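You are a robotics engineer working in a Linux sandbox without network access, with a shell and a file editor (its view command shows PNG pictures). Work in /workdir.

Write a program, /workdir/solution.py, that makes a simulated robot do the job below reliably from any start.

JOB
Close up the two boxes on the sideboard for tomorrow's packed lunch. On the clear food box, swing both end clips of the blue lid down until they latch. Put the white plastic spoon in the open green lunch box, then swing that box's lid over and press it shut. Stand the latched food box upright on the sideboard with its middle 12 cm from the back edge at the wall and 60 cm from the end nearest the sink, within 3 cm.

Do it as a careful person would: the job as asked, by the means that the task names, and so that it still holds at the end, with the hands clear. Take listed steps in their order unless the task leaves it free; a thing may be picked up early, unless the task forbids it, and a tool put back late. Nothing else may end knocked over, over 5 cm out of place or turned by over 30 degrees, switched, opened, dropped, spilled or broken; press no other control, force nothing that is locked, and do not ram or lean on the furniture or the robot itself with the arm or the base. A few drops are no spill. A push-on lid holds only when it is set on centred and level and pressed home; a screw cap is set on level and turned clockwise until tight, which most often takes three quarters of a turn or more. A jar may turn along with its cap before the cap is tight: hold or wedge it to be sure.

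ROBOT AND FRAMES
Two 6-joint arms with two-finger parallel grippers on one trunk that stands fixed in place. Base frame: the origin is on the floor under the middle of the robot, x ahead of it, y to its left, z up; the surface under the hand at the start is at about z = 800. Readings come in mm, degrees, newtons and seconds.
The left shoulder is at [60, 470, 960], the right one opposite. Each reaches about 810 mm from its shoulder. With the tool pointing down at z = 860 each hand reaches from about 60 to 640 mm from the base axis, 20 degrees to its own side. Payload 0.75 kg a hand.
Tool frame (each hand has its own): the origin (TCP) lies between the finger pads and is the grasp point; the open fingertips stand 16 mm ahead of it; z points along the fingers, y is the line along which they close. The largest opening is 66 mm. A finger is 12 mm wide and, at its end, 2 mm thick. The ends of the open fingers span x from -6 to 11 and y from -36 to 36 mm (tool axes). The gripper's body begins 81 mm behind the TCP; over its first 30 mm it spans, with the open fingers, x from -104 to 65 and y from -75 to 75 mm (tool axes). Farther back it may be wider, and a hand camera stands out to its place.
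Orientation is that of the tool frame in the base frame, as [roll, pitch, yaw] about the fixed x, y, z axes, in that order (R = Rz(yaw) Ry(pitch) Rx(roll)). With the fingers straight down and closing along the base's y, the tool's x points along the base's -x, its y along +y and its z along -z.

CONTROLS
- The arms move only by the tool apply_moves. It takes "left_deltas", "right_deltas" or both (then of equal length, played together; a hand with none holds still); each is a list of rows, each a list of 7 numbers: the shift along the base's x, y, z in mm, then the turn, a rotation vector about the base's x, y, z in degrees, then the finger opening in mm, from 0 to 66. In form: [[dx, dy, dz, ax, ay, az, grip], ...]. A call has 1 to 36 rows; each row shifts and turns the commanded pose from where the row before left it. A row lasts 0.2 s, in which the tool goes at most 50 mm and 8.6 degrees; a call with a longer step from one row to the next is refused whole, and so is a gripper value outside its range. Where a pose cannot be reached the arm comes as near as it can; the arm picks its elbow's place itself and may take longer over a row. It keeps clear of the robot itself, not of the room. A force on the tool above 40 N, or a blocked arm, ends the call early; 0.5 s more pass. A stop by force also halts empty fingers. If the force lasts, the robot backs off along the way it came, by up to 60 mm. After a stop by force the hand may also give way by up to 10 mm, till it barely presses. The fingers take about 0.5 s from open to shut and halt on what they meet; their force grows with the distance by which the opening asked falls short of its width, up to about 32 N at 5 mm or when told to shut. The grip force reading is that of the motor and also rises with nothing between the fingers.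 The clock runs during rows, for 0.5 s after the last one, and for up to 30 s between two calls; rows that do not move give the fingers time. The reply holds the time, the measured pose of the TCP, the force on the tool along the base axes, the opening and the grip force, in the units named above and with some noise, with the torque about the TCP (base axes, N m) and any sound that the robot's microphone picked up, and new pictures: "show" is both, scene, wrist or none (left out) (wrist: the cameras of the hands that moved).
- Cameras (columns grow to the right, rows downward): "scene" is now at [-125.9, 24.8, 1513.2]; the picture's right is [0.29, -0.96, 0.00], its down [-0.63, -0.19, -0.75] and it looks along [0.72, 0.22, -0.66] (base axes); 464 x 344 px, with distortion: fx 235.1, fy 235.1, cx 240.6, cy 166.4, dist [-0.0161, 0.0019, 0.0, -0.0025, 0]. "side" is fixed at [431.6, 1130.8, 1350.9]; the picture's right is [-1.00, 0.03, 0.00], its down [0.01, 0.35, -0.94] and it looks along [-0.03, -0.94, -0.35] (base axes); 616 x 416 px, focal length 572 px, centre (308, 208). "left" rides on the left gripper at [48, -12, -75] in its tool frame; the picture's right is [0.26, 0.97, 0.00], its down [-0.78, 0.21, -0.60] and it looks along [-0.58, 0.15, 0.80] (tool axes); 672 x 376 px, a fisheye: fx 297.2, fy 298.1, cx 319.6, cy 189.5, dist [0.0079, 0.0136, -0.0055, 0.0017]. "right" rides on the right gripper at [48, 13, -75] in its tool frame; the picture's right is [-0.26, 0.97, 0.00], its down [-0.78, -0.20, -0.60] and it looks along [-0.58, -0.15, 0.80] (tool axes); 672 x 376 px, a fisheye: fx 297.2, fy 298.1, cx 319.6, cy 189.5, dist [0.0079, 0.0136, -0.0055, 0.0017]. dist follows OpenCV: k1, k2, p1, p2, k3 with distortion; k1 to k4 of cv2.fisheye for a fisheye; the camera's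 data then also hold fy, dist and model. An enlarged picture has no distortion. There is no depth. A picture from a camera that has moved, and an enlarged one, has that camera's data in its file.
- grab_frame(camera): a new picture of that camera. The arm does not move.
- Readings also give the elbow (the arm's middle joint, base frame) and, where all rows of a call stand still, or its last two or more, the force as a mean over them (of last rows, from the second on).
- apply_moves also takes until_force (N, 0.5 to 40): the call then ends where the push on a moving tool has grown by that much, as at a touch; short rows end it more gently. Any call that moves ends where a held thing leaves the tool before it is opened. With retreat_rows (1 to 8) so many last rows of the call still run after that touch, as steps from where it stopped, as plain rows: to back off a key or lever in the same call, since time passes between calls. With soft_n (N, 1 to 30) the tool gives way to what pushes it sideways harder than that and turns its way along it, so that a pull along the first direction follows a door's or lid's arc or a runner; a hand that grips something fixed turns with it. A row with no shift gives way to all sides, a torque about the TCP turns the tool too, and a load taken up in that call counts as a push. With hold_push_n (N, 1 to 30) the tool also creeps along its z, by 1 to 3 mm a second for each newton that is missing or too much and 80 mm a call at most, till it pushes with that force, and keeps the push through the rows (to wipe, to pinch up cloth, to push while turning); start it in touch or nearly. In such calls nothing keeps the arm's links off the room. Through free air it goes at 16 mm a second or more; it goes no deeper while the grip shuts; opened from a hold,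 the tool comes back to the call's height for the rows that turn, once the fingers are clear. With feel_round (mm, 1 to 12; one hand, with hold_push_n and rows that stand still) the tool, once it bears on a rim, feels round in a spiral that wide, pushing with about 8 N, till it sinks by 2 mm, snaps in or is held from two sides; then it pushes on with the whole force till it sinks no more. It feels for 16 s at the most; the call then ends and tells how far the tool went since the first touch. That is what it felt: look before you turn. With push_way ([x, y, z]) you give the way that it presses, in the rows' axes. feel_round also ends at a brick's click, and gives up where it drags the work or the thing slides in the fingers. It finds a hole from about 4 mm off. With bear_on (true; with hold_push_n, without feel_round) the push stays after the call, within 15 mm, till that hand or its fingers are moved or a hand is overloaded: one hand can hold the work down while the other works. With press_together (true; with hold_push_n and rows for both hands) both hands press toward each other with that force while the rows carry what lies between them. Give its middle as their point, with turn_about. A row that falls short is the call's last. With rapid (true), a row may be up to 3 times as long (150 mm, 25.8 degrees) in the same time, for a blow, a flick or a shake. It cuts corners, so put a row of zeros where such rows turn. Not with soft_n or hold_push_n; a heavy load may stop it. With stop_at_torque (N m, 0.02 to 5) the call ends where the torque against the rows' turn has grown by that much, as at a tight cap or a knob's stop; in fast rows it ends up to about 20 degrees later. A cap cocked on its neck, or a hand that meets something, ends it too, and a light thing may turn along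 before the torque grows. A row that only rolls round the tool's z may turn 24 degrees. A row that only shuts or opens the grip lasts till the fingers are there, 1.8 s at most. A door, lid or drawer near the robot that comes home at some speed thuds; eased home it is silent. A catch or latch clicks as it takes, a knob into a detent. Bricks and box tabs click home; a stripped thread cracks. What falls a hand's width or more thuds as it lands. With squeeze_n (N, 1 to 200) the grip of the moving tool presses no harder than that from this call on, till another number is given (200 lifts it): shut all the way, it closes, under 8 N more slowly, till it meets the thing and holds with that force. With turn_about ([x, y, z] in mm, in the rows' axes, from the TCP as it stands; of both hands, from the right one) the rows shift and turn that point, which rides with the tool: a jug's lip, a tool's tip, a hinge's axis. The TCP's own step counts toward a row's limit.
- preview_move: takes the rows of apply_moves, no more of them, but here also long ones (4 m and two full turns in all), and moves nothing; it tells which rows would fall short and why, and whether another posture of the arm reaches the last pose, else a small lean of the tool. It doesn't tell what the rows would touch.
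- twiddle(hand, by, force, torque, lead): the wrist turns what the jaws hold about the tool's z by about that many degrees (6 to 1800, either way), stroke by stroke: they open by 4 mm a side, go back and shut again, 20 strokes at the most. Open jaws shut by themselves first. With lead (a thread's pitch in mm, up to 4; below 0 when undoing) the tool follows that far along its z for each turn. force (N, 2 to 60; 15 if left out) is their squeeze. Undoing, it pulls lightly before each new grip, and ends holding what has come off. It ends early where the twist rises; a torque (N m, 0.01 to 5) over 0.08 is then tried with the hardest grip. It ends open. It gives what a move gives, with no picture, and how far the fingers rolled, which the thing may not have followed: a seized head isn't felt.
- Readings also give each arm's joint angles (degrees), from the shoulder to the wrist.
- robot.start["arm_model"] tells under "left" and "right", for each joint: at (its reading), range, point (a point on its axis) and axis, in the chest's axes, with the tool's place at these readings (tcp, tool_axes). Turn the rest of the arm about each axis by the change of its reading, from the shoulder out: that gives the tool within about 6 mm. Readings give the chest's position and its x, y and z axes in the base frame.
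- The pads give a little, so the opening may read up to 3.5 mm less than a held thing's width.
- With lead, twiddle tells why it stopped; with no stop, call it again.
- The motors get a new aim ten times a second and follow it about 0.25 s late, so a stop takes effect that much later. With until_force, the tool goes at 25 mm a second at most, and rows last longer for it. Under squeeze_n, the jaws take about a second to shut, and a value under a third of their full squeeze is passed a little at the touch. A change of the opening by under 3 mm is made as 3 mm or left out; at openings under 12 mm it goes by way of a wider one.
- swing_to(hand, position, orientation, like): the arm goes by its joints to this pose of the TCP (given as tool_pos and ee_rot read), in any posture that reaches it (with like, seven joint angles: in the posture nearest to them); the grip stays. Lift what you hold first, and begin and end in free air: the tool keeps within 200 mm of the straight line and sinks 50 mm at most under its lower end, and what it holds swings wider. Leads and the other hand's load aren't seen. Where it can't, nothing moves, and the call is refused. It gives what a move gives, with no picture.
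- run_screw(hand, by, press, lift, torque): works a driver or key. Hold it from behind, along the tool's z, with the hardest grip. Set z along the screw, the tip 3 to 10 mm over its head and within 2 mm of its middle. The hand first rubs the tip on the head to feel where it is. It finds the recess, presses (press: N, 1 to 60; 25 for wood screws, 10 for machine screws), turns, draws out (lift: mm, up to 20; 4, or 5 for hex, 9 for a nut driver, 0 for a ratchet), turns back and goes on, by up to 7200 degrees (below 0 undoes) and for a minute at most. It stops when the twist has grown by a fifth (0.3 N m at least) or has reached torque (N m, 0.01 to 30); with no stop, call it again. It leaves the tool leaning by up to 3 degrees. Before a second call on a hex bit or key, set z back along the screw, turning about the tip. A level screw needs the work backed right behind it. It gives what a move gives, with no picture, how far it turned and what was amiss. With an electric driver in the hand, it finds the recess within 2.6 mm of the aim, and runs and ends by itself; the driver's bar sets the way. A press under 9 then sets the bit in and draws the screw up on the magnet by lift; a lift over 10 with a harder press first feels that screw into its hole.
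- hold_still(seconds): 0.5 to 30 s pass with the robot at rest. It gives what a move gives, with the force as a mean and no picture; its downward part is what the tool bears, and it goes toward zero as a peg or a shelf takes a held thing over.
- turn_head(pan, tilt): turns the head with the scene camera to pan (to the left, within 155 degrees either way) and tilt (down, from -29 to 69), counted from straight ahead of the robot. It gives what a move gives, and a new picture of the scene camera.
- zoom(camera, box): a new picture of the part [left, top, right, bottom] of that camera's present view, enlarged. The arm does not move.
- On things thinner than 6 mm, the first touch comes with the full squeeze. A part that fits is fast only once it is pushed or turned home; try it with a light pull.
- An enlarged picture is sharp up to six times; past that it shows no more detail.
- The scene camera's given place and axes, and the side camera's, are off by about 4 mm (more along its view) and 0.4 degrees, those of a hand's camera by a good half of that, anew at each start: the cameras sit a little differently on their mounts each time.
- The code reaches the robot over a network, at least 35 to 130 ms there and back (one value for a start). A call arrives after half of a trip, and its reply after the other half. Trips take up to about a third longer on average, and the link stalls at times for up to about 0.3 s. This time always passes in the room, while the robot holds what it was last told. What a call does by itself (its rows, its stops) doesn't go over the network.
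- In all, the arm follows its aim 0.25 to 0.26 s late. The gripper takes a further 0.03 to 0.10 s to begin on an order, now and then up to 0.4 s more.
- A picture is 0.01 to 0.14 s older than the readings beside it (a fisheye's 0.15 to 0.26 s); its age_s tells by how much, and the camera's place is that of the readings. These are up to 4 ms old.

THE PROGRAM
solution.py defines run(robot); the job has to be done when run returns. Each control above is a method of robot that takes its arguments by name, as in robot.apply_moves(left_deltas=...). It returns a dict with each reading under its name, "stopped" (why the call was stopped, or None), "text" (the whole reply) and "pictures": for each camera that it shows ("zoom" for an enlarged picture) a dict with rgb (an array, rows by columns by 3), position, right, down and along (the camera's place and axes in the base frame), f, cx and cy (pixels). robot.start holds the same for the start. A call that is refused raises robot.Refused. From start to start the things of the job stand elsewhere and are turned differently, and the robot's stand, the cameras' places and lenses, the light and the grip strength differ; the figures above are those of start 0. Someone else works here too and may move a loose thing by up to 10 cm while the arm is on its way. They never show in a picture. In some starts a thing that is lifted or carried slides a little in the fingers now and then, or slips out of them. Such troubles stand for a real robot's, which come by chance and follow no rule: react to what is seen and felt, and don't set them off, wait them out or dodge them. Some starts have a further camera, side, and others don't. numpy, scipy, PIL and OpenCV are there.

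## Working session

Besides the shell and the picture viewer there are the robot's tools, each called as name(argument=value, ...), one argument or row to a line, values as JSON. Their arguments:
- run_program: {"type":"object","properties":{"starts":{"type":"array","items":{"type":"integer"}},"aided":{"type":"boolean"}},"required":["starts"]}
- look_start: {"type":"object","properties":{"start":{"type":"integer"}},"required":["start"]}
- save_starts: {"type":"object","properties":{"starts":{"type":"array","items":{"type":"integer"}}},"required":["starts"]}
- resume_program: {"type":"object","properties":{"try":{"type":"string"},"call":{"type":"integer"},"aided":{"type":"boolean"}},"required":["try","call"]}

Start 0 reads:
t: 0.0
left_tool_pos: [312.5, 167.8, 1086.7]
left_ee_rot: [179.3, -0.5, 180.0]
left_force: [-0.3, -0.3, -0.8]
left_ft_torque: [-0.07, -0.02, -0.01]
left_finger_gap: 66.0
left_gripper_force: 0.1
left_joint angles: [50.1, 7.7, 0.0, 75.2, 0.0, 98.0, 50.1]
left_elbow: [123.0, 394.1, 1249.1]
right_tool_pos: [273.6, -97.3, 1086.1]
right_ee_rot: [-179.3, -0.3, 179.9]
right_force: [-0.6, -1.2, -0.2]
right_ft_torque: [0.02, -0.05, -0.01]
right_finger_gap: 66.0
right_gripper_force: 0.1
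right_joint angles: [60.3, 15.4, 0.0, 64.6, -0.1, 100.8, 60.3]
right_elbow: [128.0, -351.1, 1234.1]
chest position: [-0.1, -0.2, 960.0]
chest axes: [[1.0, 0.0, 0.0], [0.0, 1.0, 0.0], [0.0, 0.0, 1.0]]
head pan, tilt: [17.1, 41.6]
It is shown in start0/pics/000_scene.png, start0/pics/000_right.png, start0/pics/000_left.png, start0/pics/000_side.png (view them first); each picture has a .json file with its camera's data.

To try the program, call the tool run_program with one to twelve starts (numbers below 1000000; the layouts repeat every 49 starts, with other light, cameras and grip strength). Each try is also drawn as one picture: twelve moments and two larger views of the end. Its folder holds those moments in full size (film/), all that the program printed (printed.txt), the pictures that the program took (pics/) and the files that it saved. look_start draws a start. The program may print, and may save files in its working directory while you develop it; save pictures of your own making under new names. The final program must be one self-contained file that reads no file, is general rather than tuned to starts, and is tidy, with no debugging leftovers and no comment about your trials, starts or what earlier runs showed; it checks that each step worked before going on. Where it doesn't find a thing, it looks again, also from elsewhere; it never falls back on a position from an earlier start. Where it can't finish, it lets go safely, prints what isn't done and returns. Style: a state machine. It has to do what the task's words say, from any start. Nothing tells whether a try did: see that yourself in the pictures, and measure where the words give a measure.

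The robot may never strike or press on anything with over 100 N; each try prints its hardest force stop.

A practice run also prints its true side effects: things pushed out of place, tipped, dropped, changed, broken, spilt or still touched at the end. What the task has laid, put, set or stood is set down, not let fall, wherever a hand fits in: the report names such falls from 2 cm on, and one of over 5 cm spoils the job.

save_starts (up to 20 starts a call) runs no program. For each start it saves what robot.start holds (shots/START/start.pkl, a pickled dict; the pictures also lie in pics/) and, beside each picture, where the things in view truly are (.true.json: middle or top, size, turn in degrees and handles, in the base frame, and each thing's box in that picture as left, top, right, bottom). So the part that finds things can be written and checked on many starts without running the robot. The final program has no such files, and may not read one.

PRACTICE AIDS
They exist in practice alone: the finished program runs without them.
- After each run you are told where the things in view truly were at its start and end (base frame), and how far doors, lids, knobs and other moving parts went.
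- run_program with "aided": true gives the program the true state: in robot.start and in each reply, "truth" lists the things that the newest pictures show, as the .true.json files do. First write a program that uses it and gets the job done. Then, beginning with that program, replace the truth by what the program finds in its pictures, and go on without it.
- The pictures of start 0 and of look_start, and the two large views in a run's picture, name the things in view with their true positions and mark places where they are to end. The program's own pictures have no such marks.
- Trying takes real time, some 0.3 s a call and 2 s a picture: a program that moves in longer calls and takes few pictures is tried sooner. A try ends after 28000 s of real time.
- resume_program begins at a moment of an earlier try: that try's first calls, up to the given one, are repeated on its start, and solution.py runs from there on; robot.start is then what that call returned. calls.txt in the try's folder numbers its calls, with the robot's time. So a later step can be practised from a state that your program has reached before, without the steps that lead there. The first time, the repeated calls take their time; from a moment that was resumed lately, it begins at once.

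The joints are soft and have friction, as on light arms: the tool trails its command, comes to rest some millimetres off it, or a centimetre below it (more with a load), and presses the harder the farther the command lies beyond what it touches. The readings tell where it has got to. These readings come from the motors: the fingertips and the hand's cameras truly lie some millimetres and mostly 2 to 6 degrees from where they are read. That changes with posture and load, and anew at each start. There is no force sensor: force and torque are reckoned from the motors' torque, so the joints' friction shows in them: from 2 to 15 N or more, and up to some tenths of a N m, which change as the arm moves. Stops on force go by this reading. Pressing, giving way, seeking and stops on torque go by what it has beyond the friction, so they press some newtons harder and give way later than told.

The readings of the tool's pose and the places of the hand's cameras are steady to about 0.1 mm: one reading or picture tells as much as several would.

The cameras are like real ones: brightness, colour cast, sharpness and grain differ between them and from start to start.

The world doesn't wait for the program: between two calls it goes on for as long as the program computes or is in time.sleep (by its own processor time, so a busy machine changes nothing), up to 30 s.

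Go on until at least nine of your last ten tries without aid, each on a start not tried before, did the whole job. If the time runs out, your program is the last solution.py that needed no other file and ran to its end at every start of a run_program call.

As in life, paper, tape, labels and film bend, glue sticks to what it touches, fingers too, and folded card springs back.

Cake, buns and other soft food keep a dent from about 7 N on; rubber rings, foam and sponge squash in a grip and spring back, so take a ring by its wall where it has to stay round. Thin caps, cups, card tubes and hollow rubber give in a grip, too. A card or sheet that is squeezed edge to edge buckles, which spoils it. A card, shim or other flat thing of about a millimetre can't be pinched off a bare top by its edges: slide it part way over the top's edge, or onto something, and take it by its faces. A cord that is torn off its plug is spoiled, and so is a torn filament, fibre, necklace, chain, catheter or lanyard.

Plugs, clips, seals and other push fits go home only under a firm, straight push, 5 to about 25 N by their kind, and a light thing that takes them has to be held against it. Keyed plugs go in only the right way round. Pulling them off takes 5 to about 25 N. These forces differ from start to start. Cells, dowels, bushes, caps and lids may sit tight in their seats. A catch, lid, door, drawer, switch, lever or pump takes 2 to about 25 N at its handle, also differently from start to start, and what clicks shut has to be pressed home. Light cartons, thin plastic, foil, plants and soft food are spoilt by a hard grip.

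```bash
cd /workdir; ls -laR . | head -50; cat start0/pics/*.json; nproc; free -g
```

```text
.:
total 16
drwxr-xr-x  4 agent agent 4096 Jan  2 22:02 .
drwxr-xr-x 22 root  root  4096 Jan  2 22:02 ..
drwxr-xr-x  2 agent agent 4096 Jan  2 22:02 pics
drwxr-xr-x  3 agent agent 4096 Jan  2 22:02 start0

./pics:
total 8
drwxr-xr-x 2 agent agent 4096 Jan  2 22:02 .
drwxr-xr-x 4 agent agent 4096 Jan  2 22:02 ..

./start0:
total 12
drwxr-xr-x 3 agent agent 4096 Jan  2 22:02 .
drwxr-xr-x 4 agent agent 4096 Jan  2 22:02 ..
drwxr-xr-x 2 agent agent 4096 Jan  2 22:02 pics

./start0/pics:
total 1140
drwxr-xr-x 2 agent agent   4096 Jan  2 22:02 .
drwxr-xr-x 3 agent agent   4096 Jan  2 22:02 ..
-rw-r--r-- 1 agent agent    271 Jan  1  1970 000_left.json
-rw-r--r-- 1 agent agent 347691 Jan  1  1970 000_left.png
-rw-r--r-- 1 agent agent    272 Jan  1  1970 000_right.json
-rw-r--r-- 1 agent agent 272528 Jan  1  1970 000_right.png
-rw-r--r-- 1 agent agent    270 Jan  1  1970 000_scene.json
-rw-r--r-- 1 agent agent 222329 Jan  1  1970 000_scene.png
-rw-r--r-- 1 agent agent    196 Jan  1  1970 000_side.json
-rw-r--r-- 1 agent agent 292275 Jan  1  1970 000_side.png
{"position": [264.8, 153.7, 1162.0], "right": [-0.2546, 0.9669, 0.0138], "down": [0.7815, 0.1973, 0.5919], "along": [0.5696, 0.1615, -0.8059], "f": 297.2, "cx": 319.6, "cy": 189.5, "fy": 298.1, "dist": [0.0079, 0.0136, -0.0055, 0.0017], "model": "fisheye", "age_s": 0.24}{"position": [227.5, -84.5, 1162.8], "right": [0.258, 0.966, -0.0137], "down": [0.7783, -0.1994, 0.5954], "along": [0.5725, -0.1643, -0.8033], "f": 297.2, "cx": 319.6, "cy": 189.5, "fy": 298.1, "dist": [0.0079, 0.0136, -0.0055, 0.0017], "model": "fisheye", "age_s": 0.156}{"position": [-125.9, 24.8, 1513.2], "right": [0.2933, -0.956, 0.0], "down": [-0.6344, -0.1946, -0.7481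], "along": [0.7152, 0.2194, -0.6636], "f": 235.1, "cx": 240.6, "cy": 166.4, "fy": 235.1, "dist": [-0.0161, 0.0019, 0.0, -0.0025, 0], "model": "radial", "age_s": 0.04}{"position": [431.6, 1130.8, 1350.9], "right": [-0.9996, 0.0289, 0.0], "down": [0.0102, 0.3515, -0.9361], "along": [-0.027, -0.9358, -0.3516], "f": 571.5, "cx": 308.0, "cy": 208.0, "age_s": 0.107}2
               total        used        free      shared  buff/cache   available
Mem:               3           0           3           0           0           3
Swap:              0           0           0
```

View /workdir/start0/pics/000_scene.png

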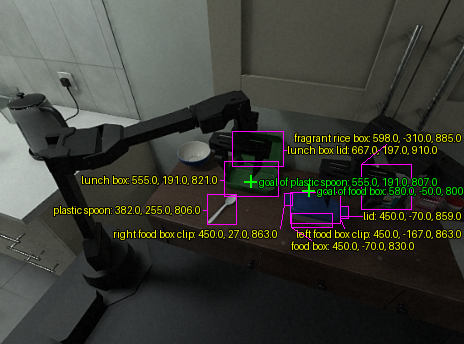

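View /workdir/start0/pics/000_right.png

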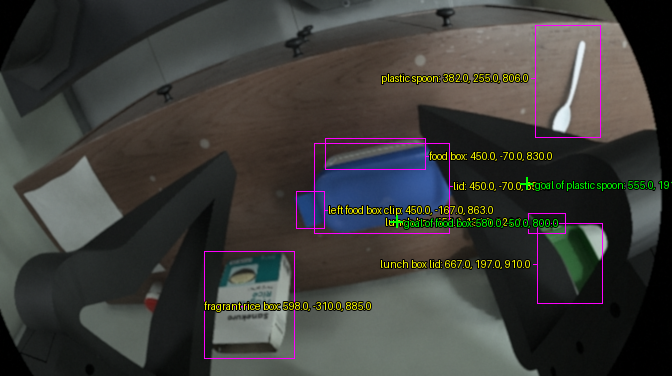

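View /workdir/start0/pics/000_left.png

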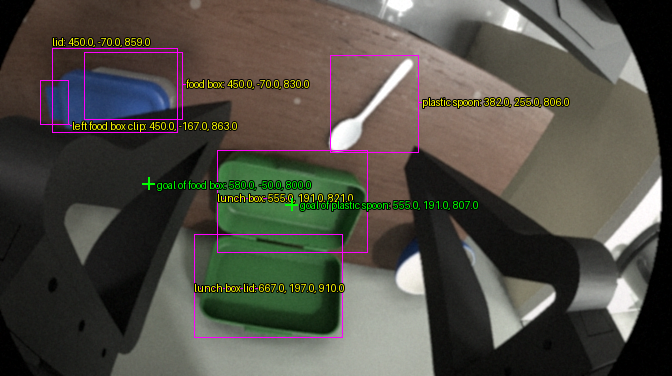

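View /workdir/start0/pics/000_side.png

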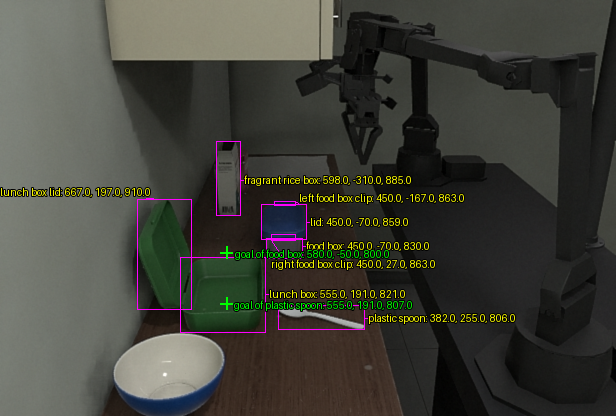

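save_starts(
  starts=[0,1,2,3,4,5,6,7,8,9,10,11,12,13,14,15,16,17,18,19],
)

```text
shots/0: start.pkl, pics/000_scene.true.json, pics/000_right.true.json, pics/000_left.true.json, pics/000_side.true.json
shots/1: start.pkl, pics/000_scene.true.json, pics/000_right.true.json, pics/000_left.true.json, pics/000_side.true.json
shots/2: start.pkl, pics/000_scene.true.json, pics/000_right.true.json, pics/000_left.true.json, pics/000_side.true.json
shots/3: start.pkl, pics/000_scene.true.json, pics/000_right.true.json, pics/000_left.true.json, pics/000_side.true.json
shots/4: start.pkl, pics/000_scene.true.json, pics/000_right.true.json, pics/000_left.true.json, pics/000_side.true.json
shots/5: start.pkl, pics/000_scene.true.json, pics/000_right.true.json, pics/000_left.true.json, pics/000_side.true.json
shots/6: start.pkl, pics/000_scene.true.json, pics/000_right.true.json, pics/000_left.true.json, pics/000_side.true.json
shots/7: start.pkl, pics/000_scene.true.json, pics/000_right.true.json, pics/000_left.true.json, pics/000_side.true.json
shots/8: start.pkl, pics/000_scene.true.json, pics/000_right.true.json, pics/000_left.true.json, pics/000_side.true.json
shots/9: start.pkl, pics/000_scene.true.json, pics/000_right.true.json, pics/000_left.true.json, pics/000_side.true.json
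shots/10: start.pkl, pics/000_scene.true.json, pics/000_right.true.json, pics/000_left.true.json, pics/000_side.true.json
shots/11: start.pkl, pics/000_scene.true.json, pics/000_right.true.json, pics/000_left.true.json, pics/000_side.true.json
shots/12: start.pkl, pics/000_scene.true.json, pics/000_right.true.json, pics/000_left.true.json, pics/000_side.true.json
shots/13: start.pkl, pics/000_scene.true.json, pics/000_right.true.json, pics/000_left.true.json, pics/000_side.true.json
shots/14: start.pkl, pics/000_scene.true.json, pics/000_right.true.json, pics/000_left.true.json, pics/000_side.true.json
shots/15: start.pkl, pics/000_scene.true.json, pics/000_right.true.json, pics/000_left.true.json, pics/000_side.true.json
shots/16: start.pkl, pics/000_scene.true.json, pics/000_right.true.json, pics/000_left.true.json, pics/000_side.true.json
shots/17: start.pkl, pics/000_scene.true.json, pics/000_right.true.json, pics/000_left.true.json, pics/000_side.true.json
shots/18: start.pkl, pics/000_scene.true.json, pics/000_right.true.json, pics/000_left.true.json, pics/000_side.true.json
shots/19: start.pkl, pics/000_scene.true.json, pics/000_right.true.json, pics/000_left.true.json, pics/000_side.true.json
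```

look_start(
  start=1,
)

```text
t: 0.0
left_tool_pos: [282.5, 67.4, 1086.3]
left_ee_rot: [179.3, -0.3, 179.9]
left_force: [0.5, 0.8, -0.1]
left_ft_torque: [0.03, 0.01, 0.01]
left_finger_gap: 65.9
left_gripper_force: 0.0
left_joint angles: [61.0, 22.9, 0.0, 53.0, 0.0, 104.9, 60.9]
left_elbow: [143.1, 320.1, 1213.0]
right_tool_pos: [306.7, -176.2, 1086.3]
right_ee_rot: [-179.4, -0.5, 180.0]
right_force: [0.0, 0.3, 0.3]
right_ft_torque: [-0.01, -0.01, 0.0]
right_finger_gap: 65.9
right_gripper_force: 0.2
right_joint angles: [50.0, 5.6, 0.0, 78.0, 0.1, 97.2, 49.9]
right_elbow: [117.0, -402.0, 1253.1]
chest position: [0.0, -0.0, 960.0]
chest axes: [[1.0, 0.0, 0.0], [0.0, 1.0, 0.0], [0.0, 0.0, 1.0]]
head pan, tilt: [5.4, 48.4]
pictures: runs/002_start1/pics/000_scene.png, runs/002_start1/pics/000_right.png, runs/002_start1/pics/000_left.png, runs/002_start1/pics/000_side.png
```

```bash
cd /workdir; ls -R shots/0 runs; cat shots/0/pics/000_scene.true.json; echo; python3 -c "
import pickle
d=pickle.load(open('shots/0/start.pkl','rb'))
for k,v in d.items():
    if k!='pictures': print(k,':',v)
for k,v in d['pictures'].items():
    print(k,{a:(b if a!='rgb' else b.shape) for a,b in v.items()})
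"
```

```text
runs:
002_start1

runs/002_start1:
pics

runs/002_start1/pics:
000_left.json
000_left.png
000_right.json
000_right.png
000_scene.json
000_scene.png
000_side.json
000_side.png

shots/0:
pics
start.pkl

shots/0/pics:
000_left.json
000_left.png
000_left.true.json
000_right.json
000_right.png
000_right.true.json
000_scene.json
000_scene.png
000_scene.true.json
000_side.json
000_side.png
000_side.true.json
{"time_s": 0.0, "things": [{"name": "left food box clip", "centre": [450.0, -167.0, 863.0], "moves": "turns", "axis": [-1.0, 0.0, 0.0], "pivot": [450.0, -156.0, 863.0], "now": 100.0, "shut_open": [0.0, 100.0], "box": [340, 206, 348, 218]}, {"name": "right food box clip", "centre": [450.0, 27.0, 863.0], "moves": "turns", "axis": [1.0, 0.0, 0.0], "pivot": [450.0, 17.0, 863.0], "now": 100.0, "shut_open": [0.0, 100.0], "box": [284, 193, 292, 205]}, {"name": "plastic spoon", "centre": [382.0, 255.0, 806.0], "size": [157.0, 34.0, 12.0], "yaw": -20.0, "tilt": 0, "foot_top_z": [799.0, 812.0], "box": [207, 194, 236, 224]}, {"name": "lunch box", "centre": [555.0, 191.0, 821.0], "size": [210.0, 138.0, 43.0], "yaw": -87.0, "tilt": 0, "foot_top_z": [800.0, 843.0], "box": [224, 161, 278, 196]}, {"name": "lunch box lid", "centre": [667.0, 197.0, 910.0], "handles": [[669.0, 198.0, 981.0]], "moves": "turns", "axis": [-0.06, 1.0, 0.0], "pivot": [626.0, 195.0, 844.0], "now": 105.0, "shut_open": [0.0, 105.0], "box": [232, 131, 283, 166]}, {"name": "food box", "centre": [450.0, -70.0, 830.0], "size": [162.0, 90.0, 61.0], "yaw": 90.0, "tilt": 0, "foot_top_z": [800.0, 861.0], "box": [291, 213, 332, 227]}, {"name": "lid", "centre": [450.0, -70.0, 859.0], "size": [170.0, 98.0, 17.0], "yaw": 90.0, "tilt": 0, "foot_top_z": [851.0, 868.0], "box": [290, 192, 340, 223]}, {"name": "fragrant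 rice box", "centre": [598.0, -310.0, 885.0], "size": [115.0, 48.0, 170.0], "yaw": -90.0, "tilt": 0, "foot_top_z": [800.0, 970.0], "box": [361, 164, 411, 209]}]}
stopped : None
text : t: 0.0
left_tool_pos: [312.5, 167.8, 1086.7]
left_ee_rot: [179.3, -0.5, 180.0]
left_force: [-0.3, -0.3, -0.8]
left_ft_torque: [-0.07, -0.02, -0.01]
left_finger_gap: 66.0
left_gripper_force: 0.1
left_joint angles: [50.1, 7.7, 0.0, 75.2, 0.0, 98.0, 50.1]
left_elbow: [123.0, 394.1, 1249.1]
right_tool_pos: [273.6, -97.3, 1086.1]
right_ee_rot: [-179.3, -0.3, 179.9]
right_force: [-0.6, -1.2, -0.2]
right_ft_torque: [0.02, -0.05, -0.01]
right_finger_gap: 66.0
right_gripper_force: 0.1
right_joint angles: [60.3, 15.4, 0.0, 64.6, -0.1, 100.8, 60.3]
right_elbow: [128.0, -351.1, 1234.1]
chest position: [-0.1, -0.2, 960.0]
chest axes: [[1.0, 0.0, 0.0], [0.0, 1.0, 0.0], [0.0, 0.0, 1.0]]
head pan, tilt: [17.1, 41.6]
t : 0.0
left_tool_pos : [312.5, 167.8, 1086.7]
left_ee_rot : [179.3, -0.5, 180.0]
left_force : [-0.3, -0.3, -0.8]
left_ft_torque : [-0.07, -0.02, -0.01]
left_finger_gap : 66.0
left_gripper_force : 0.1
left_joint angles : [50.1, 7.7, 0.0, 75.2, 0.0, 98.0, 50.1]
left_elbow : [123.0, 394.1, 1249.1]
right_tool_pos : [273.6, -97.3, 1086.1]
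right_ee_rot : [-179.3, -0.3, 179.9]
right_force : [-0.6, -1.2, -0.2]
right_ft_torque : [0.02, -0.05, -0.01]
right_finger_gap : 66.0
right_gripper_force : 0.1
right_joint angles : [60.3, 15.4, 0.0, 64.6, -0.1, 100.8, 60.3]
right_elbow : [128.0, -351.1, 1234.1]
chest position : [-0.1, -0.2, 960.0]
chest axes : [[1.0, 0.0, 0.0], [0.0, 1.0, 0.0], [0.0, 0.0, 1.0]]
head pan, tilt : [17.1, 41.6]
arm_model : {'left': {'at': [50.13, 7.67, 0.0, 75.24, -0.01, 97.96, 50.05], 'range': [[-175.0, 175.0], [-104.0, 70.0], [0.0, 0.0], [2.0, 178.0], [-175.0, 175.0], [-105.0, 126.0], [-175.0, 175.0]], 'point': [[60.0, 470.0, -48.0], [60.0, 470.0, 0.0], [60.0, 470.0, 0.0], [123.5, 394.0, 289.4], [250.7, 241.7, 314.1], [314.3, 165.5, 326.4], [313.3, 166.7, 221.7]], 'axis': [[0.0, 0.0, -1.0], [0.7675, 0.641, 0.0], [0.0, 0.0, 0.0], [0.7675, 0.641, 0.0], [-0.6361, 0.7616, -0.1235], [0.7675, 0.641, 0.0002], [0.0095, -0.0117, 0.9999]], 'slides': [False, False, False, False, False, False, False], 'tcp': [312.5, 167.8, 126.7], 'tool_axes': [[-1.0, 0.0005, 0.0087], [0.0006, 0.9999, 0.0117], [-0.0087, 0.0117, -0.9999]]}, 'right': {'at': [60.26, 15.35, 0.0, 64.64, -0.1, 100.81, 60.27], 'range': [[-175.0, 175.0], [-104.0, 70.0], [0.0, 0.0], [2.0, 178.0], [-175.0, 175.0], [-105.0, 126.0], [-175.0, 175.0]], 'point': [[60.0, -470.0, -48.1], [60.0, -470.0, 0.0], [60.0, -470.0, 0.0], [127.9, -351.2, 273.5], [225.6, -180.2, 308.3], [274.5, -94.7, 325.6], [273.9, -96.0, 220.9]], 'axis': [[0.0, 0.0, 1.0], [-0.8683, 0.4961, 0.0], [0.0, 0.0, 0.0], [-0.8683, 0.4961, 0.0], [0.4886, 0.8551, 0.1737], [-0.8681, 0.4964, -0.0017], [-0.0055, -0.013, -0.9999]], 'slides': [False, False, False, False, False, False, False], 'tcp': [273.5, -97.3, 125.9], 'tool_axes': [[-1.0, 0.0014, 0.0047], [0.0013, 0.9999, -0.013], [-0.0047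, -0.013, -0.9999]]}}
scene {'position': array([-125.9,   24.8, 1513.2]), 'right': array([ 0.2933, -0.956 ,  0.    ]), 'down': array([-0.6344, -0.1946, -0.7481]), 'along': array([ 0.7152,  0.2194, -0.6636]), 'f': 235.1, 'cx': 240.6, 'cy': 166.4, 'fy': 235.1, 'dist': array([-0.0161,  0.0019,  0.    , -0.0025,  0.    ]), 'model': 'radial', 'age_s': 0.04, 'rgb': (344, 464, 3)}
right {'position': array([ 227.5,  -84.5, 1162.8]), 'right': array([ 0.258 ,  0.966 , -0.0137]), 'down': array([ 0.7783, -0.1994,  0.5954]), 'along': array([ 0.5725, -0.1643, -0.8033]), 'f': 297.2, 'cx': 319.6, 'cy': 189.5, 'fy': 298.1, 'dist': array([ 0.0079,  0.0136, -0.0055,  0.0017]), 'model': 'fisheye', 'age_s': 0.156, 'rgb': (376, 672, 3)}
left {'position': array([ 264.8,  153.7, 1162. ]), 'right': array([-0.2546,  0.9669,  0.0138]), 'down': array([0.7815, 0.1973, 0.5919]), 'along': array([ 0.5696,  0.1615, -0.8059]), 'f': 297.2, 'cx': 319.6, 'cy': 189.5, 'fy': 298.1, 'dist': array([ 0.0079,  0.0136, -0.0055,  0.0017]), 'model': 'fisheye', 'age_s': 0.24, 'rgb': (376, 672, 3)}
side {'position': array([ 431.6, 1130.8, 1350.9]), 'right': array([-0.9996,  0.0289,  0.    ]), 'down': array([ 0.0102,  0.3515, -0.9361]), 'along': array([-0.027 , -0.9358, -0.3516]), 'f': 571.5, 'cx': 308.0, 'cy': 208.0, 'age_s': 0.107, 'rgb': (416, 616, 3)}
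```

save_starts(
  starts=[20,21,22,23,24,25,26,27,28,29,30,31,32,33,34,35,36,37,38,39],
)

```text
shots/20: start.pkl, pics/000_scene.true.json, pics/000_right.true.json, pics/000_left.true.json, pics/000_side.true.json
shots/21: start.pkl, pics/000_scene.true.json, pics/000_right.true.json, pics/000_left.true.json, pics/000_side.true.json
shots/22: start.pkl, pics/000_scene.true.json, pics/000_right.true.json, pics/000_left.true.json, pics/000_side.true.json
start 23: the simulator could not run this start; take another
shots/24: start.pkl, pics/000_scene.true.json, pics/000_right.true.json, pics/000_left.true.json, pics/000_side.true.json
shots/25: start.pkl, pics/000_scene.true.json, pics/000_right.true.json, pics/000_left.true.json, pics/000_side.true.json
shots/26: start.pkl, pics/000_scene.true.json, pics/000_right.true.json, pics/000_left.true.json, pics/000_side.true.json
shots/27: start.pkl, pics/000_scene.true.json, pics/000_right.true.json, pics/000_left.true.json, pics/000_side.true.json
start 28: the simulator could not run this start; take another
shots/29: start.pkl, pics/000_scene.true.json, pics/000_right.true.json, pics/000_left.true.json, pics/000_side.true.json
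shots/30: start.pkl, pics/000_scene.true.json, pics/000_right.true.json, pics/000_left.true.json, pics/000_side.true.json
shots/31: start.pkl, pics/000_scene.true.json, pics/000_right.true.json, pics/000_left.true.json, pics/000_side.true.json
shots/32: start.pkl, pics/000_scene.true.json, pics/000_right.true.json, pics/000_left.true.json, pics/000_side.true.json
shots/33: start.pkl, pics/000_scene.true.json, pics/000_right.true.json, pics/000_left.true.json, pics/000_side.true.json
start 34: the simulator could not run this start; take another
shots/35: start.pkl, pics/000_scene.true.json, pics/000_right.true.json, pics/000_left.true.json, pics/000_side.true.json
shots/36: start.pkl, pics/000_scene.true.json, pics/000_right.true.json, pics/000_left.true.json, pics/000_side.true.json
shots/37: start.pkl, pics/000_scene.true.json, pics/000_right.true.json, pics/000_left.true.json, pics/000_side.true.json
shots/38: start.pkl, pics/000_scene.true.json, pics/000_right.true.json, pics/000_left.true.json, pics/000_side.true.json
shots/39: start.pkl, pics/000_scene.true.json, pics/000_right.true.json, pics/000_left.true.json, pics/000_side.true.json
```

```bash
cd /workdir; cat > tab.py <<'E'
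import pickle,json,glob,os
import numpy as np
def truth(s):
    T={}
    for f in glob.glob(f'shots/{s}/pics/*.true.json'):
        for t in json.load(open(f))['things']: T[t['name']]=t
    return T
if __name__=='__main__':
  for s in sorted(int(x) for x in os.listdir('shots')):
    if not os.path.exists(f'shots/{s}/start.pkl'): continue
    d=pickle.load(open(f'shots/{s}/start.pkl','rb'))
    T=truth(s)
    print('==',s,list(d['pictures']),d['head pan, tilt'],d['left_tool_pos'],d['right_tool_pos'], d['chest position'])
    for n,t in T.items():
        print('   ',n,{k:v for k,v in t.items() if k not in('name','box','moves','tilt','shut_open')})
E
python3 tab.py | head -150
```

```text
== 0 ['scene', 'right', 'left', 'side'] [17.1, 41.6] [312.5, 167.8, 1086.7] [273.6, -97.3, 1086.1] [-0.1, -0.2, 960.0]
    left food box clip {'centre': [450.0, -167.0, 863.0], 'axis': [-1.0, 0.0, 0.0], 'pivot': [450.0, -156.0, 863.0], 'now': 100.0}
    right food box clip {'centre': [450.0, 27.0, 863.0], 'axis': [1.0, 0.0, 0.0], 'pivot': [450.0, 17.0, 863.0], 'now': 100.0}
    plastic spoon {'centre': [382.0, 255.0, 806.0], 'size': [157.0, 34.0, 12.0], 'yaw': -20.0, 'foot_top_z': [799.0, 812.0]}
    lunch box {'centre': [555.0, 191.0, 821.0], 'size': [210.0, 138.0, 43.0], 'yaw': -87.0, 'foot_top_z': [800.0, 843.0]}
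    lunch box lid {'centre': [667.0, 197.0, 910.0], 'handles': [[669.0, 198.0, 981.0]], 'axis': [-0.06, 1.0, 0.0], 'pivot': [626.0, 195.0, 844.0], 'now': 105.0}
    food box {'centre': [450.0, -70.0, 830.0], 'size': [162.0, 90.0, 61.0], 'yaw': 90.0, 'foot_top_z': [800.0, 861.0]}
    lid {'centre': [450.0, -70.0, 859.0], 'size': [170.0, 98.0, 17.0], 'yaw': 90.0, 'foot_top_z': [851.0, 868.0]}
    fragrant rice box {'centre': [598.0, -310.0, 885.0], 'size': [115.0, 48.0, 170.0], 'yaw': -90.0, 'foot_top_z': [800.0, 970.0]}
== 1 ['scene', 'right', 'left', 'side'] [5.4, 48.4] [282.5, 67.4, 1086.3] [306.7, -176.2, 1086.3] [0.0, -0.0, 960.0]
    left food box clip {'centre': [550.0, -267.0, 863.0], 'axis': [-1.0, 0.0, 0.0], 'pivot': [550.0, -256.0, 863.0], 'now': 100.0}
    right food box clip {'centre': [550.0, -73.0, 863.0], 'axis': [1.0, 0.0, 0.0], 'pivot': [550.0, -83.0, 863.0], 'now': 100.0}
    plastic spoon {'centre': [419.0, 143.0, 806.0], 'size': [157.0, 34.0, 12.0], 'yaw': 118.0, 'foot_top_z': [799.0, 812.0]}
    lunch box {'centre': [609.0, 147.0, 821.0], 'size': [210.0, 138.0, 43.0], 'yaw': -102.0, 'foot_top_z': [800.0, 843.0]}
    lunch box lid {'centre': [718.0, 124.0, 910.0], 'handles': [[720.0, 123.0, 981.0]], 'axis': [0.21, 0.98, 0.0], 'pivot': [678.0, 132.0, 844.0], 'now': 105.0}
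    food box {'centre': [550.0, -170.0, 830.0], 'size': [162.0, 90.0, 61.0], 'yaw': 90.0, 'foot_top_z': [800.0, 861.0]}
    lid {'centre': [550.0, -170.0, 859.0], 'size': [170.0, 98.0, 17.0], 'yaw': 90.0, 'foot_top_z': [851.0, 868.0]}
== 2 ['scene', 'right', 'left', 'side'] [5.2, 55.0] [282.7, 57.8, 1090.2] [293.1, -744.9, 1083.5] [-0.1, 0.0, 960.2]
    left food box clip {'centre': [450.0, -267.0, 863.0], 'axis': [-1.0, 0.0, 0.0], 'pivot': [450.0, -256.0, 863.0], 'now': 100.0}
    right food box clip {'centre': [450.0, -72.0, 863.0], 'axis': [1.0, 0.0, 0.0], 'pivot': [450.0, -83.0, 863.0], 'now': 100.0}
    plastic spoon {'centre': [321.0, 206.0, 806.0], 'size': [157.0, 34.0, 12.0], 'yaw': -67.0, 'foot_top_z': [799.0, 812.0]}
    lunch box {'centre': [522.0, 100.0, 821.0], 'size': [210.0, 138.0, 43.0], 'yaw': -89.0, 'foot_top_z': [800.0, 843.0]}
    lunch box lid {'centre': [634.0, 102.0, 910.0], 'handles': [[636.0, 102.0, 981.0]], 'axis': [-0.02, 1.0, 0.0], 'pivot': [593.0, 101.0, 844.0], 'now': 105.0}
    food box {'centre': [450.0, -170.0, 830.0], 'size': [162.0, 90.0, 61.0], 'yaw': 90.0, 'foot_top_z': [800.0, 861.0]}
    sideboard top {'top': [488.0, -250.0, 800.0], 'size': [1340.0, 408.0], 'yaw': -90.0}
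    napkin {'centre': [450.0, -771.0, 801.0], 'corners': [[297.0, -631.0, 801.0], [309.0, -912.0, 802.0], [593.0, -905.0, 801.0], [581.0, -624.0, 801.0]], 'top_z': 802.0, 'own_corners': [[297.0, -631.0, 801.0], [309.0, -912.0, 802.0], [593.0, -905.0, 801.0], [581.0, -624.0, 801.0]], 'lies_open': 1.0}
    lid {'centre': [598.0, -550.0, 907.0], 'size': [82.0, 82.0, 18.0], 'yaw': -95.0, 'foot_top_z': [898.0, 916.0]}
    dial {'centre': [640.0, -670.0, 848.0], 'axis': [0.0, 0.0, -1.0], 'pivot': [640.0, -670.0, 839.0], 'now': 0.0}
    tea tin {'centre': [598.0, -550.0, 856.0], 'size': [74.0, 74.0, 113.0], 'yaw': -95.0, 'foot_top_z': [800.0, 913.0]}
    kitchen timer {'centre': [640.0, -670.0, 817.0], 'size': [62.0, 62.0, 34.0], 'yaw': 90.0, 'foot_top_z': [800.0, 834.0]}
== 3 ['scene', 'right', 'left', 'side'] [13.1, 54.3] [262.7, 124.5, 1086.5] [268.2, -111.8, 1126.5] [-0.1, -0.0, 959.9]
    left food box clip {'centre': [500.0, -217.0, 863.0], 'axis': [-1.0, 0.0, 0.0], 'pivot': [500.0, -206.0, 863.0], 'now': 100.0}
    right food box clip {'centre': [500.0, -23.0, 863.0], 'axis': [1.0, 0.0, 0.0], 'pivot': [500.0, -33.0, 863.0], 'now': 100.0}
    plastic spoon {'centre': [393.0, 137.0, 806.0], 'size': [157.0, 34.0, 12.0], 'yaw': -139.0, 'foot_top_z': [799.0, 812.0]}
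    lunch box {'centre': [587.0, 198.0, 821.0], 'size': [210.0, 138.0, 43.0], 'yaw': 88.0, 'foot_top_z': [800.0, 843.0]}
    lunch box lid {'centre': [475.0, 201.0, 910.0], 'handles': [[473.0, 201.0, 981.0]], 'axis': [-0.03, -1.0, 0.0], 'pivot': [516.0, 200.0, 844.0], 'now': 105.0}
    food box {'centre': [500.0, -120.0, 830.0], 'size': [162.0, 90.0, 61.0], 'yaw': 90.0, 'foot_top_z': [800.0, 861.0]}
    lid {'centre': [500.0, -120.0, 859.0], 'size': [170.0, 98.0, 17.0], 'yaw': 90.0, 'foot_top_z': [851.0, 868.0]}
== 4 ['scene', 'right', 'left', 'side'] [7.9, 36.6] [270.0, 107.5, 1087.0] [260.6, -128.2, 1118.5] [-0.0, -0.1, 960.0]
    left food box clip {'centre': [550.0, -267.0, 863.0], 'axis': [-1.0, 0.0, 0.0], 'pivot': [550.0, -256.0, 863.0], 'now': 100.0}
    right food box clip {'centre': [550.0, -73.0, 863.0], 'axis': [1.0, 0.0, 0.0], 'pivot': [550.0, -83.0, 863.0], 'now': 100.0}
    plastic spoon {'centre': [440.0, 218.0, 806.0], 'size': [157.0, 34.0, 12.0], 'yaw': 20.0, 'foot_top_z': [799.0, 812.0]}
    lunch box {'centre': [664.0, 181.0, 821.0], 'size': [210.0, 138.0, 43.0], 'yaw': -20.0, 'foot_top_z': [800.0, 843.0]}
    lunch box lid {'centre': [701.0, 286.0, 910.0], 'handles': [[702.0, 288.0, 981.0]], 'axis': [-0.94, 0.33, 0.0], 'pivot': [687.0, 248.0, 844.0], 'now': 105.0}
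    food box {'centre': [550.0, -170.0, 830.0], 'size': [162.0, 90.0, 61.0], 'yaw': 90.0, 'foot_top_z': [800.0, 861.0]}
    sideboard top {'top': [588.0, -250.0, 800.0], 'size': [1340.0, 408.0], 'yaw': -90.0}
    lid {'centre': [550.0, -170.0, 859.0], 'size': [170.0, 98.0, 17.0], 'yaw': 90.0, 'foot_top_z': [851.0, 868.0]}
== 5 ['scene', 'right', 'left', 'side'] [15.9, 54.4] [268.7, 110.7, 1086.9] [265.8, -116.8, 1086.9] [0.0, -0.0, 960.1]
    left food box clip {'centre': [500.0, -217.0, 863.0], 'axis': [-1.0, 0.0, 0.0], 'pivot': [500.0, -206.0, 863.0], 'now': 100.0}
    right food box clip {'centre': [500.0, -22.0, 863.0], 'axis': [1.0, 0.0, 0.0], 'pivot': [500.0, -33.0, 863.0], 'now': 100.0}
    plastic spoon {'centre': [415.0, 240.0, 806.0], 'size': [157.0, 34.0, 12.0], 'yaw': -25.0, 'foot_top_z': [799.0, 812.0]}
    lunch box {'centre': [593.0, 159.0, 821.0], 'size': [210.0, 138.0, 43.0], 'yaw': 80.0, 'foot_top_z': [800.0, 843.0]}
    lunch box lid {'centre': [483.0, 178.0, 910.0], 'handles': [[481.0, 178.0, 981.0]], 'axis': [-0.17, -0.99, 0.0], 'pivot': [523.0, 171.0, 844.0], 'now': 105.0}
    food box {'centre': [500.0, -120.0, 830.0], 'size': [162.0, 90.0, 61.0], 'yaw': 90.0, 'foot_top_z': [800.0, 861.0]}
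    sideboard top {'top': [538.0, -200.0, 800.0], 'size': [1340.0, 408.0], 'yaw': -90.0}
    lid {'centre': [500.0, -120.0, 859.0], 'size': [170.0, 98.0, 17.0], 'yaw': 90.0, 'foot_top_z': [851.0, 868.0]}
== 6 ['scene', 'right', 'left', 'side'] [1.1, 53.3] [271.8, 102.3, 1087.3] [305.2, -737.8, 1069.2] [0.0, -0.1, 959.9]
    left food box clip {'centre': [450.0, -267.0, 863.0], 'axis': [-1.0, 0.0, 0.0], 'pivot': [450.0, -256.0, 863.0], 'now': 100.0}
    right food box clip {'centre': [450.0, -72.0, 863.0], 'axis': [1.0, 0.0, 0.0], 'pivot': [450.0, -83.0, 863.0], 'now': 100.0}
    plastic spoon {'centre': [335.0, 225.0, 805.0], 'size': [157.0, 34.0, 12.0], 'yaw': 1.0, 'foot_top_z': [798.0, 812.0]}
    lunch box {'centre': [525.0, 151.0, 821.0], 'size': [210.0, 138.0, 43.0], 'yaw': 97.0, 'foot_top_z': [800.0, 843.0]}
    lunch box lid {'centre': [414.0, 139.0, 910.0], 'handles': [[412.0, 138.0, 981.0]], 'axis': [0.11, -0.99, 0.0], 'pivot': [454.0, 143.0, 844.0], 'now': 105.0}
    food box {'centre': [450.0, -170.0, 830.0], 'size': [162.0, 90.0, 61.0], 'yaw': 90.0, 'foot_top_z': [800.0, 861.0]}
    sideboard top {'top': [488.0, -250.0, 800.0], 'size': [1340.0, 408.0], 'yaw': -90.0}
    napkin {'centre': [450.0, -771.0, 801.0], 'corners': [[297.0, -631.0, 801.0], [309.0, -912.0, 802.0], [593.0, -905.0, 801.0], [581.0, -624.0, 801.0]], 'top_z': 802.0, 'own_corners': [[297.0, -631.0, 801.0], [309.0, -912.0, 802.0], [593.0, -905.0, 801.0], [581.0, -624.0, 801.0]], 'lies_open': 1.0}
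    lid {'centre': [450.0, -170.0, 859.0], 'size': [170.0, 98.0, 17.0], 'yaw': 90.0, 'foot_top_z': [851.0, 868.0]}
    dial {'centre': [640.0, -670.0, 848.0], 'axis': [0.0, 0.0, -1.0], 'pivot': [640.0, -670.0, 839.0], 'now': 0.0}
    tea tin {'centre': [598.0, -550.0, 856.0], 'size': [74.0, 74.0, 113.0], 'yaw': -95.0, 'foot_top_z': [800.0, 913.0]}
    kitchen timer {'centre': [640.0, -670.0, 817.0], 'size': [62.0, 62.0, 34.0], 'yaw': 90.0, 'foot_top_z': [800.0, 834.0]}
== 7 ['scene', 'right', 'left', 'side'] [23.3, 50.4] [263.4, 122.2, 1086.5] [269.2, -107.0, 1086.3] [-0.0, -0.1, 959.9]
    left food box clip {'centre': [450.0, -167.0, 863.0], 'axis': [-1.0, 0.0, 0.0], 'pivot': [450.0, -156.0, 863.0], 'now': 100.0}
    right food box clip {'centre': [450.0, 27.0, 863.0], 'axis': [1.0, 0.0, 0.0], 'pivot': [450.0, 17.0, 863.0], 'now': 100.0}
    plastic spoon {'centre': [368.0, 388.0, 806.0], 'size': [157.0, 34.0, 12.0], 'yaw': -2.0, 'foot_top_z': [799.0, 812.0]}
    lunch box {'centre': [559.0, 163.0, 821.0], 'size': [210.0, 138.0, 43.0], 'yaw': -179.0, 'foot_top_z': [800.0, 843.0]}
    lunch box lid {'centre': [562.0, 51.0, 910.0], 'handles': [[562.0, 49.0, 981.0]], 'axis': [1.0, 0.02, 0.0], 'pivot': [561.0, 92.0, 844.0], 'now': 105.0}
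    food box {'centre': [450.0, -70.0, 830.0], 'size': [162.0, 90.0, 61.0], 'yaw': 90.0, 'foot_top_z': [800.0, 861.0]}
    lid {'centre': [450.0, -70.0, 859.0], 'size': [170.0, 98.0, 17.0], 'yaw': 90.0, 'foot_top_z': [851.0, 868.0]}
    fragrant rice box {'centre': [598.0, -310.0, 885.0], 'size': [115.0, 48.0, 170.0], 'yaw': -90.0, 'foot_top_z': [800.0, 970.0]}
== 8 ['scene', 'right', 'left', 'side'] [13.5, 45.1] [282.3, 68.6, 1086.6] [305.0, -181.1, 1087.1] [0.1, -0.1, 960.0]
    left food box clip {'centre': [500.0, -267.0, 863.0], 'axis': [-1.0, 0.0, 0.0], 'pivot': [500.0, -256.0, 863.0], 'now': 100.0}
    right food box clip {'centre': [500.0, -73.0, 863.0], 'axis': [1.0, 0.0, 0.0], 'pivot': [500.0, -83.0, 863.0], 'now': 100.0}
    plastic spoon {'centre': [379.0, 213.0, 806.0], 'size': [157.0, 34.0, 12.0], 'yaw': 48.0, 'foot_top_z': [799.0, 812.0]}
    lunch box {'centre': [540.0, 110.0, 821.0], 'size': [210.0, 138.0, 43.0], 'yaw': 90.0, 'foot_top_z': [800.0, 843.0]}
    lunch box lid {'centre': [428.0, 110.0, 910.0], 'handles': [[426.0, 110.0, 981.0]], 'axis': [0.0, -1.0, 0.0], 'pivot': [469.0, 110.0, 844.0], 'now': 105.0}
    food box {'centre': [500.0, -170.0, 830.0], 'size': [162.0, 90.0, 61.0], 'yaw': 90.0, 'foot_top_z': [800.0, 861.0]}
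    lid {'centre': [500.0, -170.0, 859.0], 'size': [170.0, 98.0, 17.0], 'yaw': 90.0, 'foot_top_z': [851.0, 868.0]}
== 9 ['scene', 'right', 'left', 'side'] [15.7, 40.2] [296.0, 194.9, 1118.3] [349.8, -690.6, 1067.8] [-0.1, 0.1, 959.9]
    left food box clip {'centre': [500.0, -167.0, 863.0], 'axis': [-1.0, 0.0, 0.0], 'pivot': [500.0, -156.0, 863.0], 'now': 100.0}
    right food box clip {'centre': [500.0, 27.0, 863.0], 'axis': [1.0, 0.0, 0.0], 'pivot': [500.0, 17.0, 863.0], 'now': 100.0}
    plastic spoon {'centre': [403.0, 226.0, 806.0], 'size': [157.0, 34.0, 12.0], 'yaw': 133.0, 'foot_top_z': [799.0, 812.0]}
    lunch box {'centre': [572.0, 238.0, 821.0], 'size': [210.0, 138.0, 43.0], 'yaw': 86.0, 'foot_top_z': [800.0, 843.0]}
    lunch box lid {'centre': [460.0, 245.0, 910.0], 'handles': [[458.0, 246.0, 981.0]], 'axis': [-0.07, -1.0, 0.0], 'pivot': [501.0, 243.0, 844.0], 'now': 105.0}
    food box {'centre': [500.0, -70.0, 830.0], 'size': [162.0, 90.0, 61.0], 'yaw': 90.0, 'foot_top_z': [800.0, 861.0]}
    sideboard top {'top': [538.0, -150.0, 800.0], 'size': [1340.0, 408.0], 'yaw': -90.0}
    napkin {'centre': [499.0, -671.0, 801.0], 'corners': [[347.0, -531.0, 801.0], [359.0, -812.0, 802.0], [642.0, -806.0, 801.0], [631.0, -524.0, 801.0]], 'top_z': 802.0, 'own_corners': [[347.0, -531.0, 801.0], [359.0, -812.0, 802.0], [642.0, -806.0, 801.0], [631.0, -524.0, 801.0]], 'lies_open': 1.0}
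    lid {'centre': [500.0, -70.0, 859.0], 'size': [170.0, 98.0, 17.0], 'yaw': 90.0, 'foot_top_z': [851.0, 868.0]}
    dial {'centre': [690.0, -570.0, 848.0], 'axis': [0.0, 0.0, -1.0], 'pivot': [690.0, -570.0, 839.0], 'now': 0.0}
    kitchen timer {'centre': [690.0, -570.0, 817.0], 'size': [62.0, 62.0, 34.0], 'yaw': 90.0, 'foot_top_z': [800.0, 834.0]}
    tea tin {'centre': [648.0, -450.0, 856.0], 'size': [74.0, 74.0, 113.0], 'yaw': -95.0, 'foot_top_z': [800.0, 913.0]}
== 10 ['scene', 'right', 'left', 'side'] [2.8, 48.3] [285.5, 53.8, 1086.4] [239.0, -163.8, 1144.3] [-0.1, 0.1, 960.1]
    left food box clip {'centre': [450.0, -267.0, 863.0], 'axis': [-1.0, 0.0, 0.0], 'pivot': [450.0, -256.0, 863.0], 'now': 100.0}
    right food box clip {'centre': [450.0, -73.0, 863.0], 'axis': [1.0, 0.0, 0.0], 'pivot': [450.0, -83.0, 863.0], 'now': 100.0}
    plastic spoon {'centre': [434.0, 212.0, 806.0], 'size': [157.0, 34.0, 12.0], 'yaw': 18.0, 'foot_top_z': [799.0, 812.0]}
    lunch box {'centre': [566.0, 37.0, 821.0], 'size': [210.0, 138.0, 43.0], 'yaw': 5.0, 'foot_top_z': [800.0, 843.0]}
    lunch box lid {'centre': [557.0, 148.0, 910.0], 'handles': [[556.0, 150.0, 981.0]], 'axis': [-1.0, -0.08, 0.0], 'pivot': [560.0, 108.0, 844.0], 'now': 105.0}
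    food box {'centre': [450.0, -170.0, 830.0], 'size': [162.0, 90.0, 61.0], 'yaw': 90.0, 'foot_top_z': [800.0, 861.0]}
    lid {'centre': [450.0, -170.0, 859.0], 'size': [170.0, 98.0, 17.0], 'yaw': 90.0, 'foot_top_z': [851.0, 868.0]}
    left wall cupboard door {'centre': [377.0, -51.0, 1548.0], 'handles': [[330.0, -213.0, 1360.0]], 'axis': [0.0, 0.0, -1.0], 'pivot': [368.0, 149.0, 1550.0], 'now': 0.0}
== 11 ['scene', 'right', 'left', 'side'] [4.0, 49.9] [273.5, 97.8, 1086.2] [265.9, -116.5, 1086.9] [0.0, 0.2, 959.9]
    left food box clip {'centre': [500.0, -217.0, 863.0], 'axis': [-1.0, 0.0, 0.0], 'pivot': [500.0, -206.0, 863.0], 'now': 100.0}
    right food box clip {'centre': [500.0, -23.0, 863.0], 'axis': [1.0, 0.0, 0.0], 'pivot': [500.0, -33.0, 863.0], 'now': 100.0}
    plastic spoon {'centre': [384.0, 106.0, 806.0], 'size': [157.0, 34.0, 12.0], 'yaw': 69.0, 'foot_top_z': [799.0, 812.0]}
    lunch box {'centre': [573.0, 178.0, 821.0], 'size': [210.0, 138.0, 43.0], 'yaw': -154.0, 'foot_top_z': [800.0, 843.0]}
    lunch box lid {'centre': [621.0, 77.0, 910.0], 'handles': [[622.0, 75.0, 981.0]], 'axis': [0.9, 0.43, 0.0], 'pivot': [604.0, 114.0, 844.0], 'now': 105.0}
    food box {'centre': [500.0, -120.0, 830.0], 'size': [162.0, 90.0, 61.0], 'yaw': 90.0, 'foot_top_z': [800.0, 861.0]}
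    sideboard top {'top': [538.0, -200.0, 800.0], 'size': [1340.0, 408.0], 'yaw': -90.0}
    lid {'centre': [500.0, -120.0, 859.0], 'size': [170.0, 98.0, 17.0], 'yaw': 90.0, 'foot_top_z': [851.0, 868.0]}
== 12 ['scene', 'right', 'left', 'side'] [6.1, 50.7] [275.2, 93.0, 1086.5] [313.3, -723.7, 1079.9] [0.0, 0.1, 960.1]
    left food box clip {'centre': [500.0, -217.0, 863.0], 'axis': [-1.0, 0.0, 0.0], 'pivot': [500.0, -206.0, 863.0], 'now': 100.0}
    right food box clip {'centre': [500.0, -23.0, 863.0], 'axis': [1.0, 0.0, 0.0], 'pivot': [500.0, -33.0, 863.0], 'now': 100.0}
    plastic spoon {'centre': [440.0, 284.0, 806.0], 'size': [157.0, 34.0, 12.0], 'yaw': -173.0, 'foot_top_z': [799.0, 812.0]}
    lunch box {'centre': [601.0, 90.0, 821.0], 'size': [210.0, 138.0, 43.0], 'yaw': 1.0, 'foot_top_z': [800.0, 843.0]}
    lunch box lid {'centre': [599.0, 202.0, 910.0], 'handles': [[599.0, 204.0, 981.0]], 'axis': [-1.0, -0.02, 0.0], 'pivot': [600.0, 161.0, 844.0], 'now': 105.0}
    food box {'centre': [500.0, -120.0, 830.0], 'size': [162.0, 90.0, 61.0], 'yaw': 90.0, 'foot_top_z': [800.0, 861.0]}
    napkin {'centre': [499.0, -721.0, 801.0], 'corners': [[347.0, -581.0, 801.0], [359.0, -862.0, 802.0], [642.0, -856.0, 801.0], [631.0, -574.0, 801.0]], 'top_z': 802.0, 'own_corners': [[347.0, -581.0, 801.0], [359.0, -862.0, 802.0], [642.0, -856.0, 801.0], [631.0, -574.0, 801.0]], 'lies_open': 1.0}
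    lid {'centre': [648.0, -500.0, 907.0], 'size': [82.0, 82.0, 18.0], 'yaw': -95.0, 'foot_top_z': [898.0, 916.0]}
== 13 ['scene', 'right', 'left', 'side'] [11.2, 43.3] [285.3, 52.5, 1085.4] [292.1, -748.6, 1070.4] [0.1, 0.1, 960.2]
    left food box clip {'centre': [550.0, -267.0, 863.0], 'axis': [-1.0, 0.0, 0.0], 'pivot': [550.0, -256.0, 863.0], 'now': 100.0}
    right food box clip {'centre': [550.0, -73.0, 863.0], 'axis': [1.0, 0.0, 0.0], 'pivot': [550.0, -83.0, 863.0], 'now': 100.0}
    plastic spoon {'centre': [455.0, 92.0, 806.0], 'size': [157.0, 34.0, 12.0], 'yaw': 118.0, 'foot_top_z': [799.0, 812.0]}
    lunch box {'centre': [654.0, 73.0, 821.0], 'size': [210.0, 138.0, 43.0], 'yaw': 152.0, 'foot_top_z': [800.0, 843.0]}
    lunch box lid {'centre': [601.0, -25.0, 910.0], 'handles': [[600.0, -27.0, 981.0]], 'axis': [0.88, -0.48, 0.0], 'pivot': [620.0, 11.0, 844.0], 'now': 105.0}
    food box {'centre': [550.0, -170.0, 830.0], 'size': [162.0, 90.0, 61.0], 'yaw': 90.0, 'foot_top_z': [800.0, 861.0]}
    sideboard top {'top': [588.0, -250.0, 800.0], 'size': [1340.0, 408.0], 'yaw': -90.0}
    napkin {'centre': [549.0, -771.0, 801.0], 'corners': [[397.0, -631.0, 801.0], [409.0, -912.0, 802.0], [692.0, -906.0, 801.0], [681.0, -624.0, 801.0]], 'top_z': 802.0, 'own_corners': [[397.0, -631.0, 801.0], [409.0, -912.0, 802.0], [692.0, -906.0, 801.0], [681.0, -624.0, 801.0]], 'lies_open': 1.0}
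    lid {'centre': [550.0, -170.0, 859.0], 'size': [170.0, 98.0, 17.0], 'yaw': 90.0, 'foot_top_z': [851.0, 868.0]}
== 14 ['scene', 'right', 'left', 'side'] [9.7, 37.6] [279.2, 80.0, 1086.7] [250.3, -147.7, 1086.8] [0.1, -0.2, 959.7]
    left food box clip {'centre': [450.0, -267.0, 863.0], 'axis': [-1.0, 0.0, 0.0], 'pivot': [450.0, -256.0, 863.0], 'now': 100.0}
    right food box clip {'centre': [450.0, -73.0, 863.0], 'axis': [1.0, 0.0, 0.0], 'pivot': [450.0, -83.0, 863.0], 'now': 100.0}
    plastic spoon {'centre': [320.0, 111.0, 806.0], 'size': [157.0, 34.0, 12.0], 'yaw': -83.0, 'foot_top_z': [799.0, 812.0]}
    lunch box {'centre': [483.0, 25.0, 821.0], 'size': [210.0, 138.0, 43.0], 'yaw': 2.0, 'foot_top_z': [800.0, 843.0]}
    lunch box lid {'centre': [479.0, 137.0, 910.0], 'handles': [[479.0, 139.0, 981.0]], 'axis': [-1.0, -0.04, 0.0], 'pivot': [480.0, 96.0, 844.0], 'now': 105.0}
    food box {'centre': [450.0, -170.0, 830.0], 'size': [162.0, 90.0, 61.0], 'yaw': 90.0, 'foot_top_z': [800.0, 861.0]}
    sideboard top {'top': [488.0, -250.0, 800.0], 'size': [1340.0, 408.0], 'yaw': -90.0}
    lid {'centre': [450.0, -170.0, 859.0], 'size': [170.0, 98.0, 17.0], 'yaw': 90.0, 'foot_top_z': [851.0, 868.0]}
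== 15 ['scene', 'right', 'left', 'side'] [10.5, 40.2] [266.4, 115.5, 1107.5] [343.3, -692.9, 1080.3] [0.0, 0.2, 959.9]
    left food box clip {'centre': [500.0, -167.0, 863.0], 'axis': [-1.0, 0.0, 0.0], 'pivot': [500.0, -156.0, 863.0], 'now': 100.0}
    right food box clip {'centre': [500.0, 28.0, 863.0], 'axis': [1.0, 0.0, 0.0], 'pivot': [500.0, 17.0, 863.0], 'now': 100.0}
    plastic spoon {'centre': [375.0, 174.0, 806.0], 'size': [157.0, 34.0, 12.0], 'yaw': -104.0, 'foot_top_z': [799.0, 812.0]}
    lunch box {'centre': [573.0, 246.0, 821.0], 'size': [210.0, 138.0, 43.0], 'yaw': 122.0, 'foot_top_z': [800.0, 843.0]}Traceback (most recent call last):
  File "/workdir/tab.py", line 15, in <module>
    print('   ',n,{k:v for k,v in t.items() if k not in('name','box','moves','tilt','shut_open')})
    ~~~~~^^^^^^^^^^^^^^^^^^^^^^^^^^^^^^^^^^^^^^^^^^^^^^^^^^^^^^^^^^^^^^^^^^^^^^^^^^^^^^^^^^^^^^^^^
BrokenPipeError: [Errno 32] Broken pipe
```

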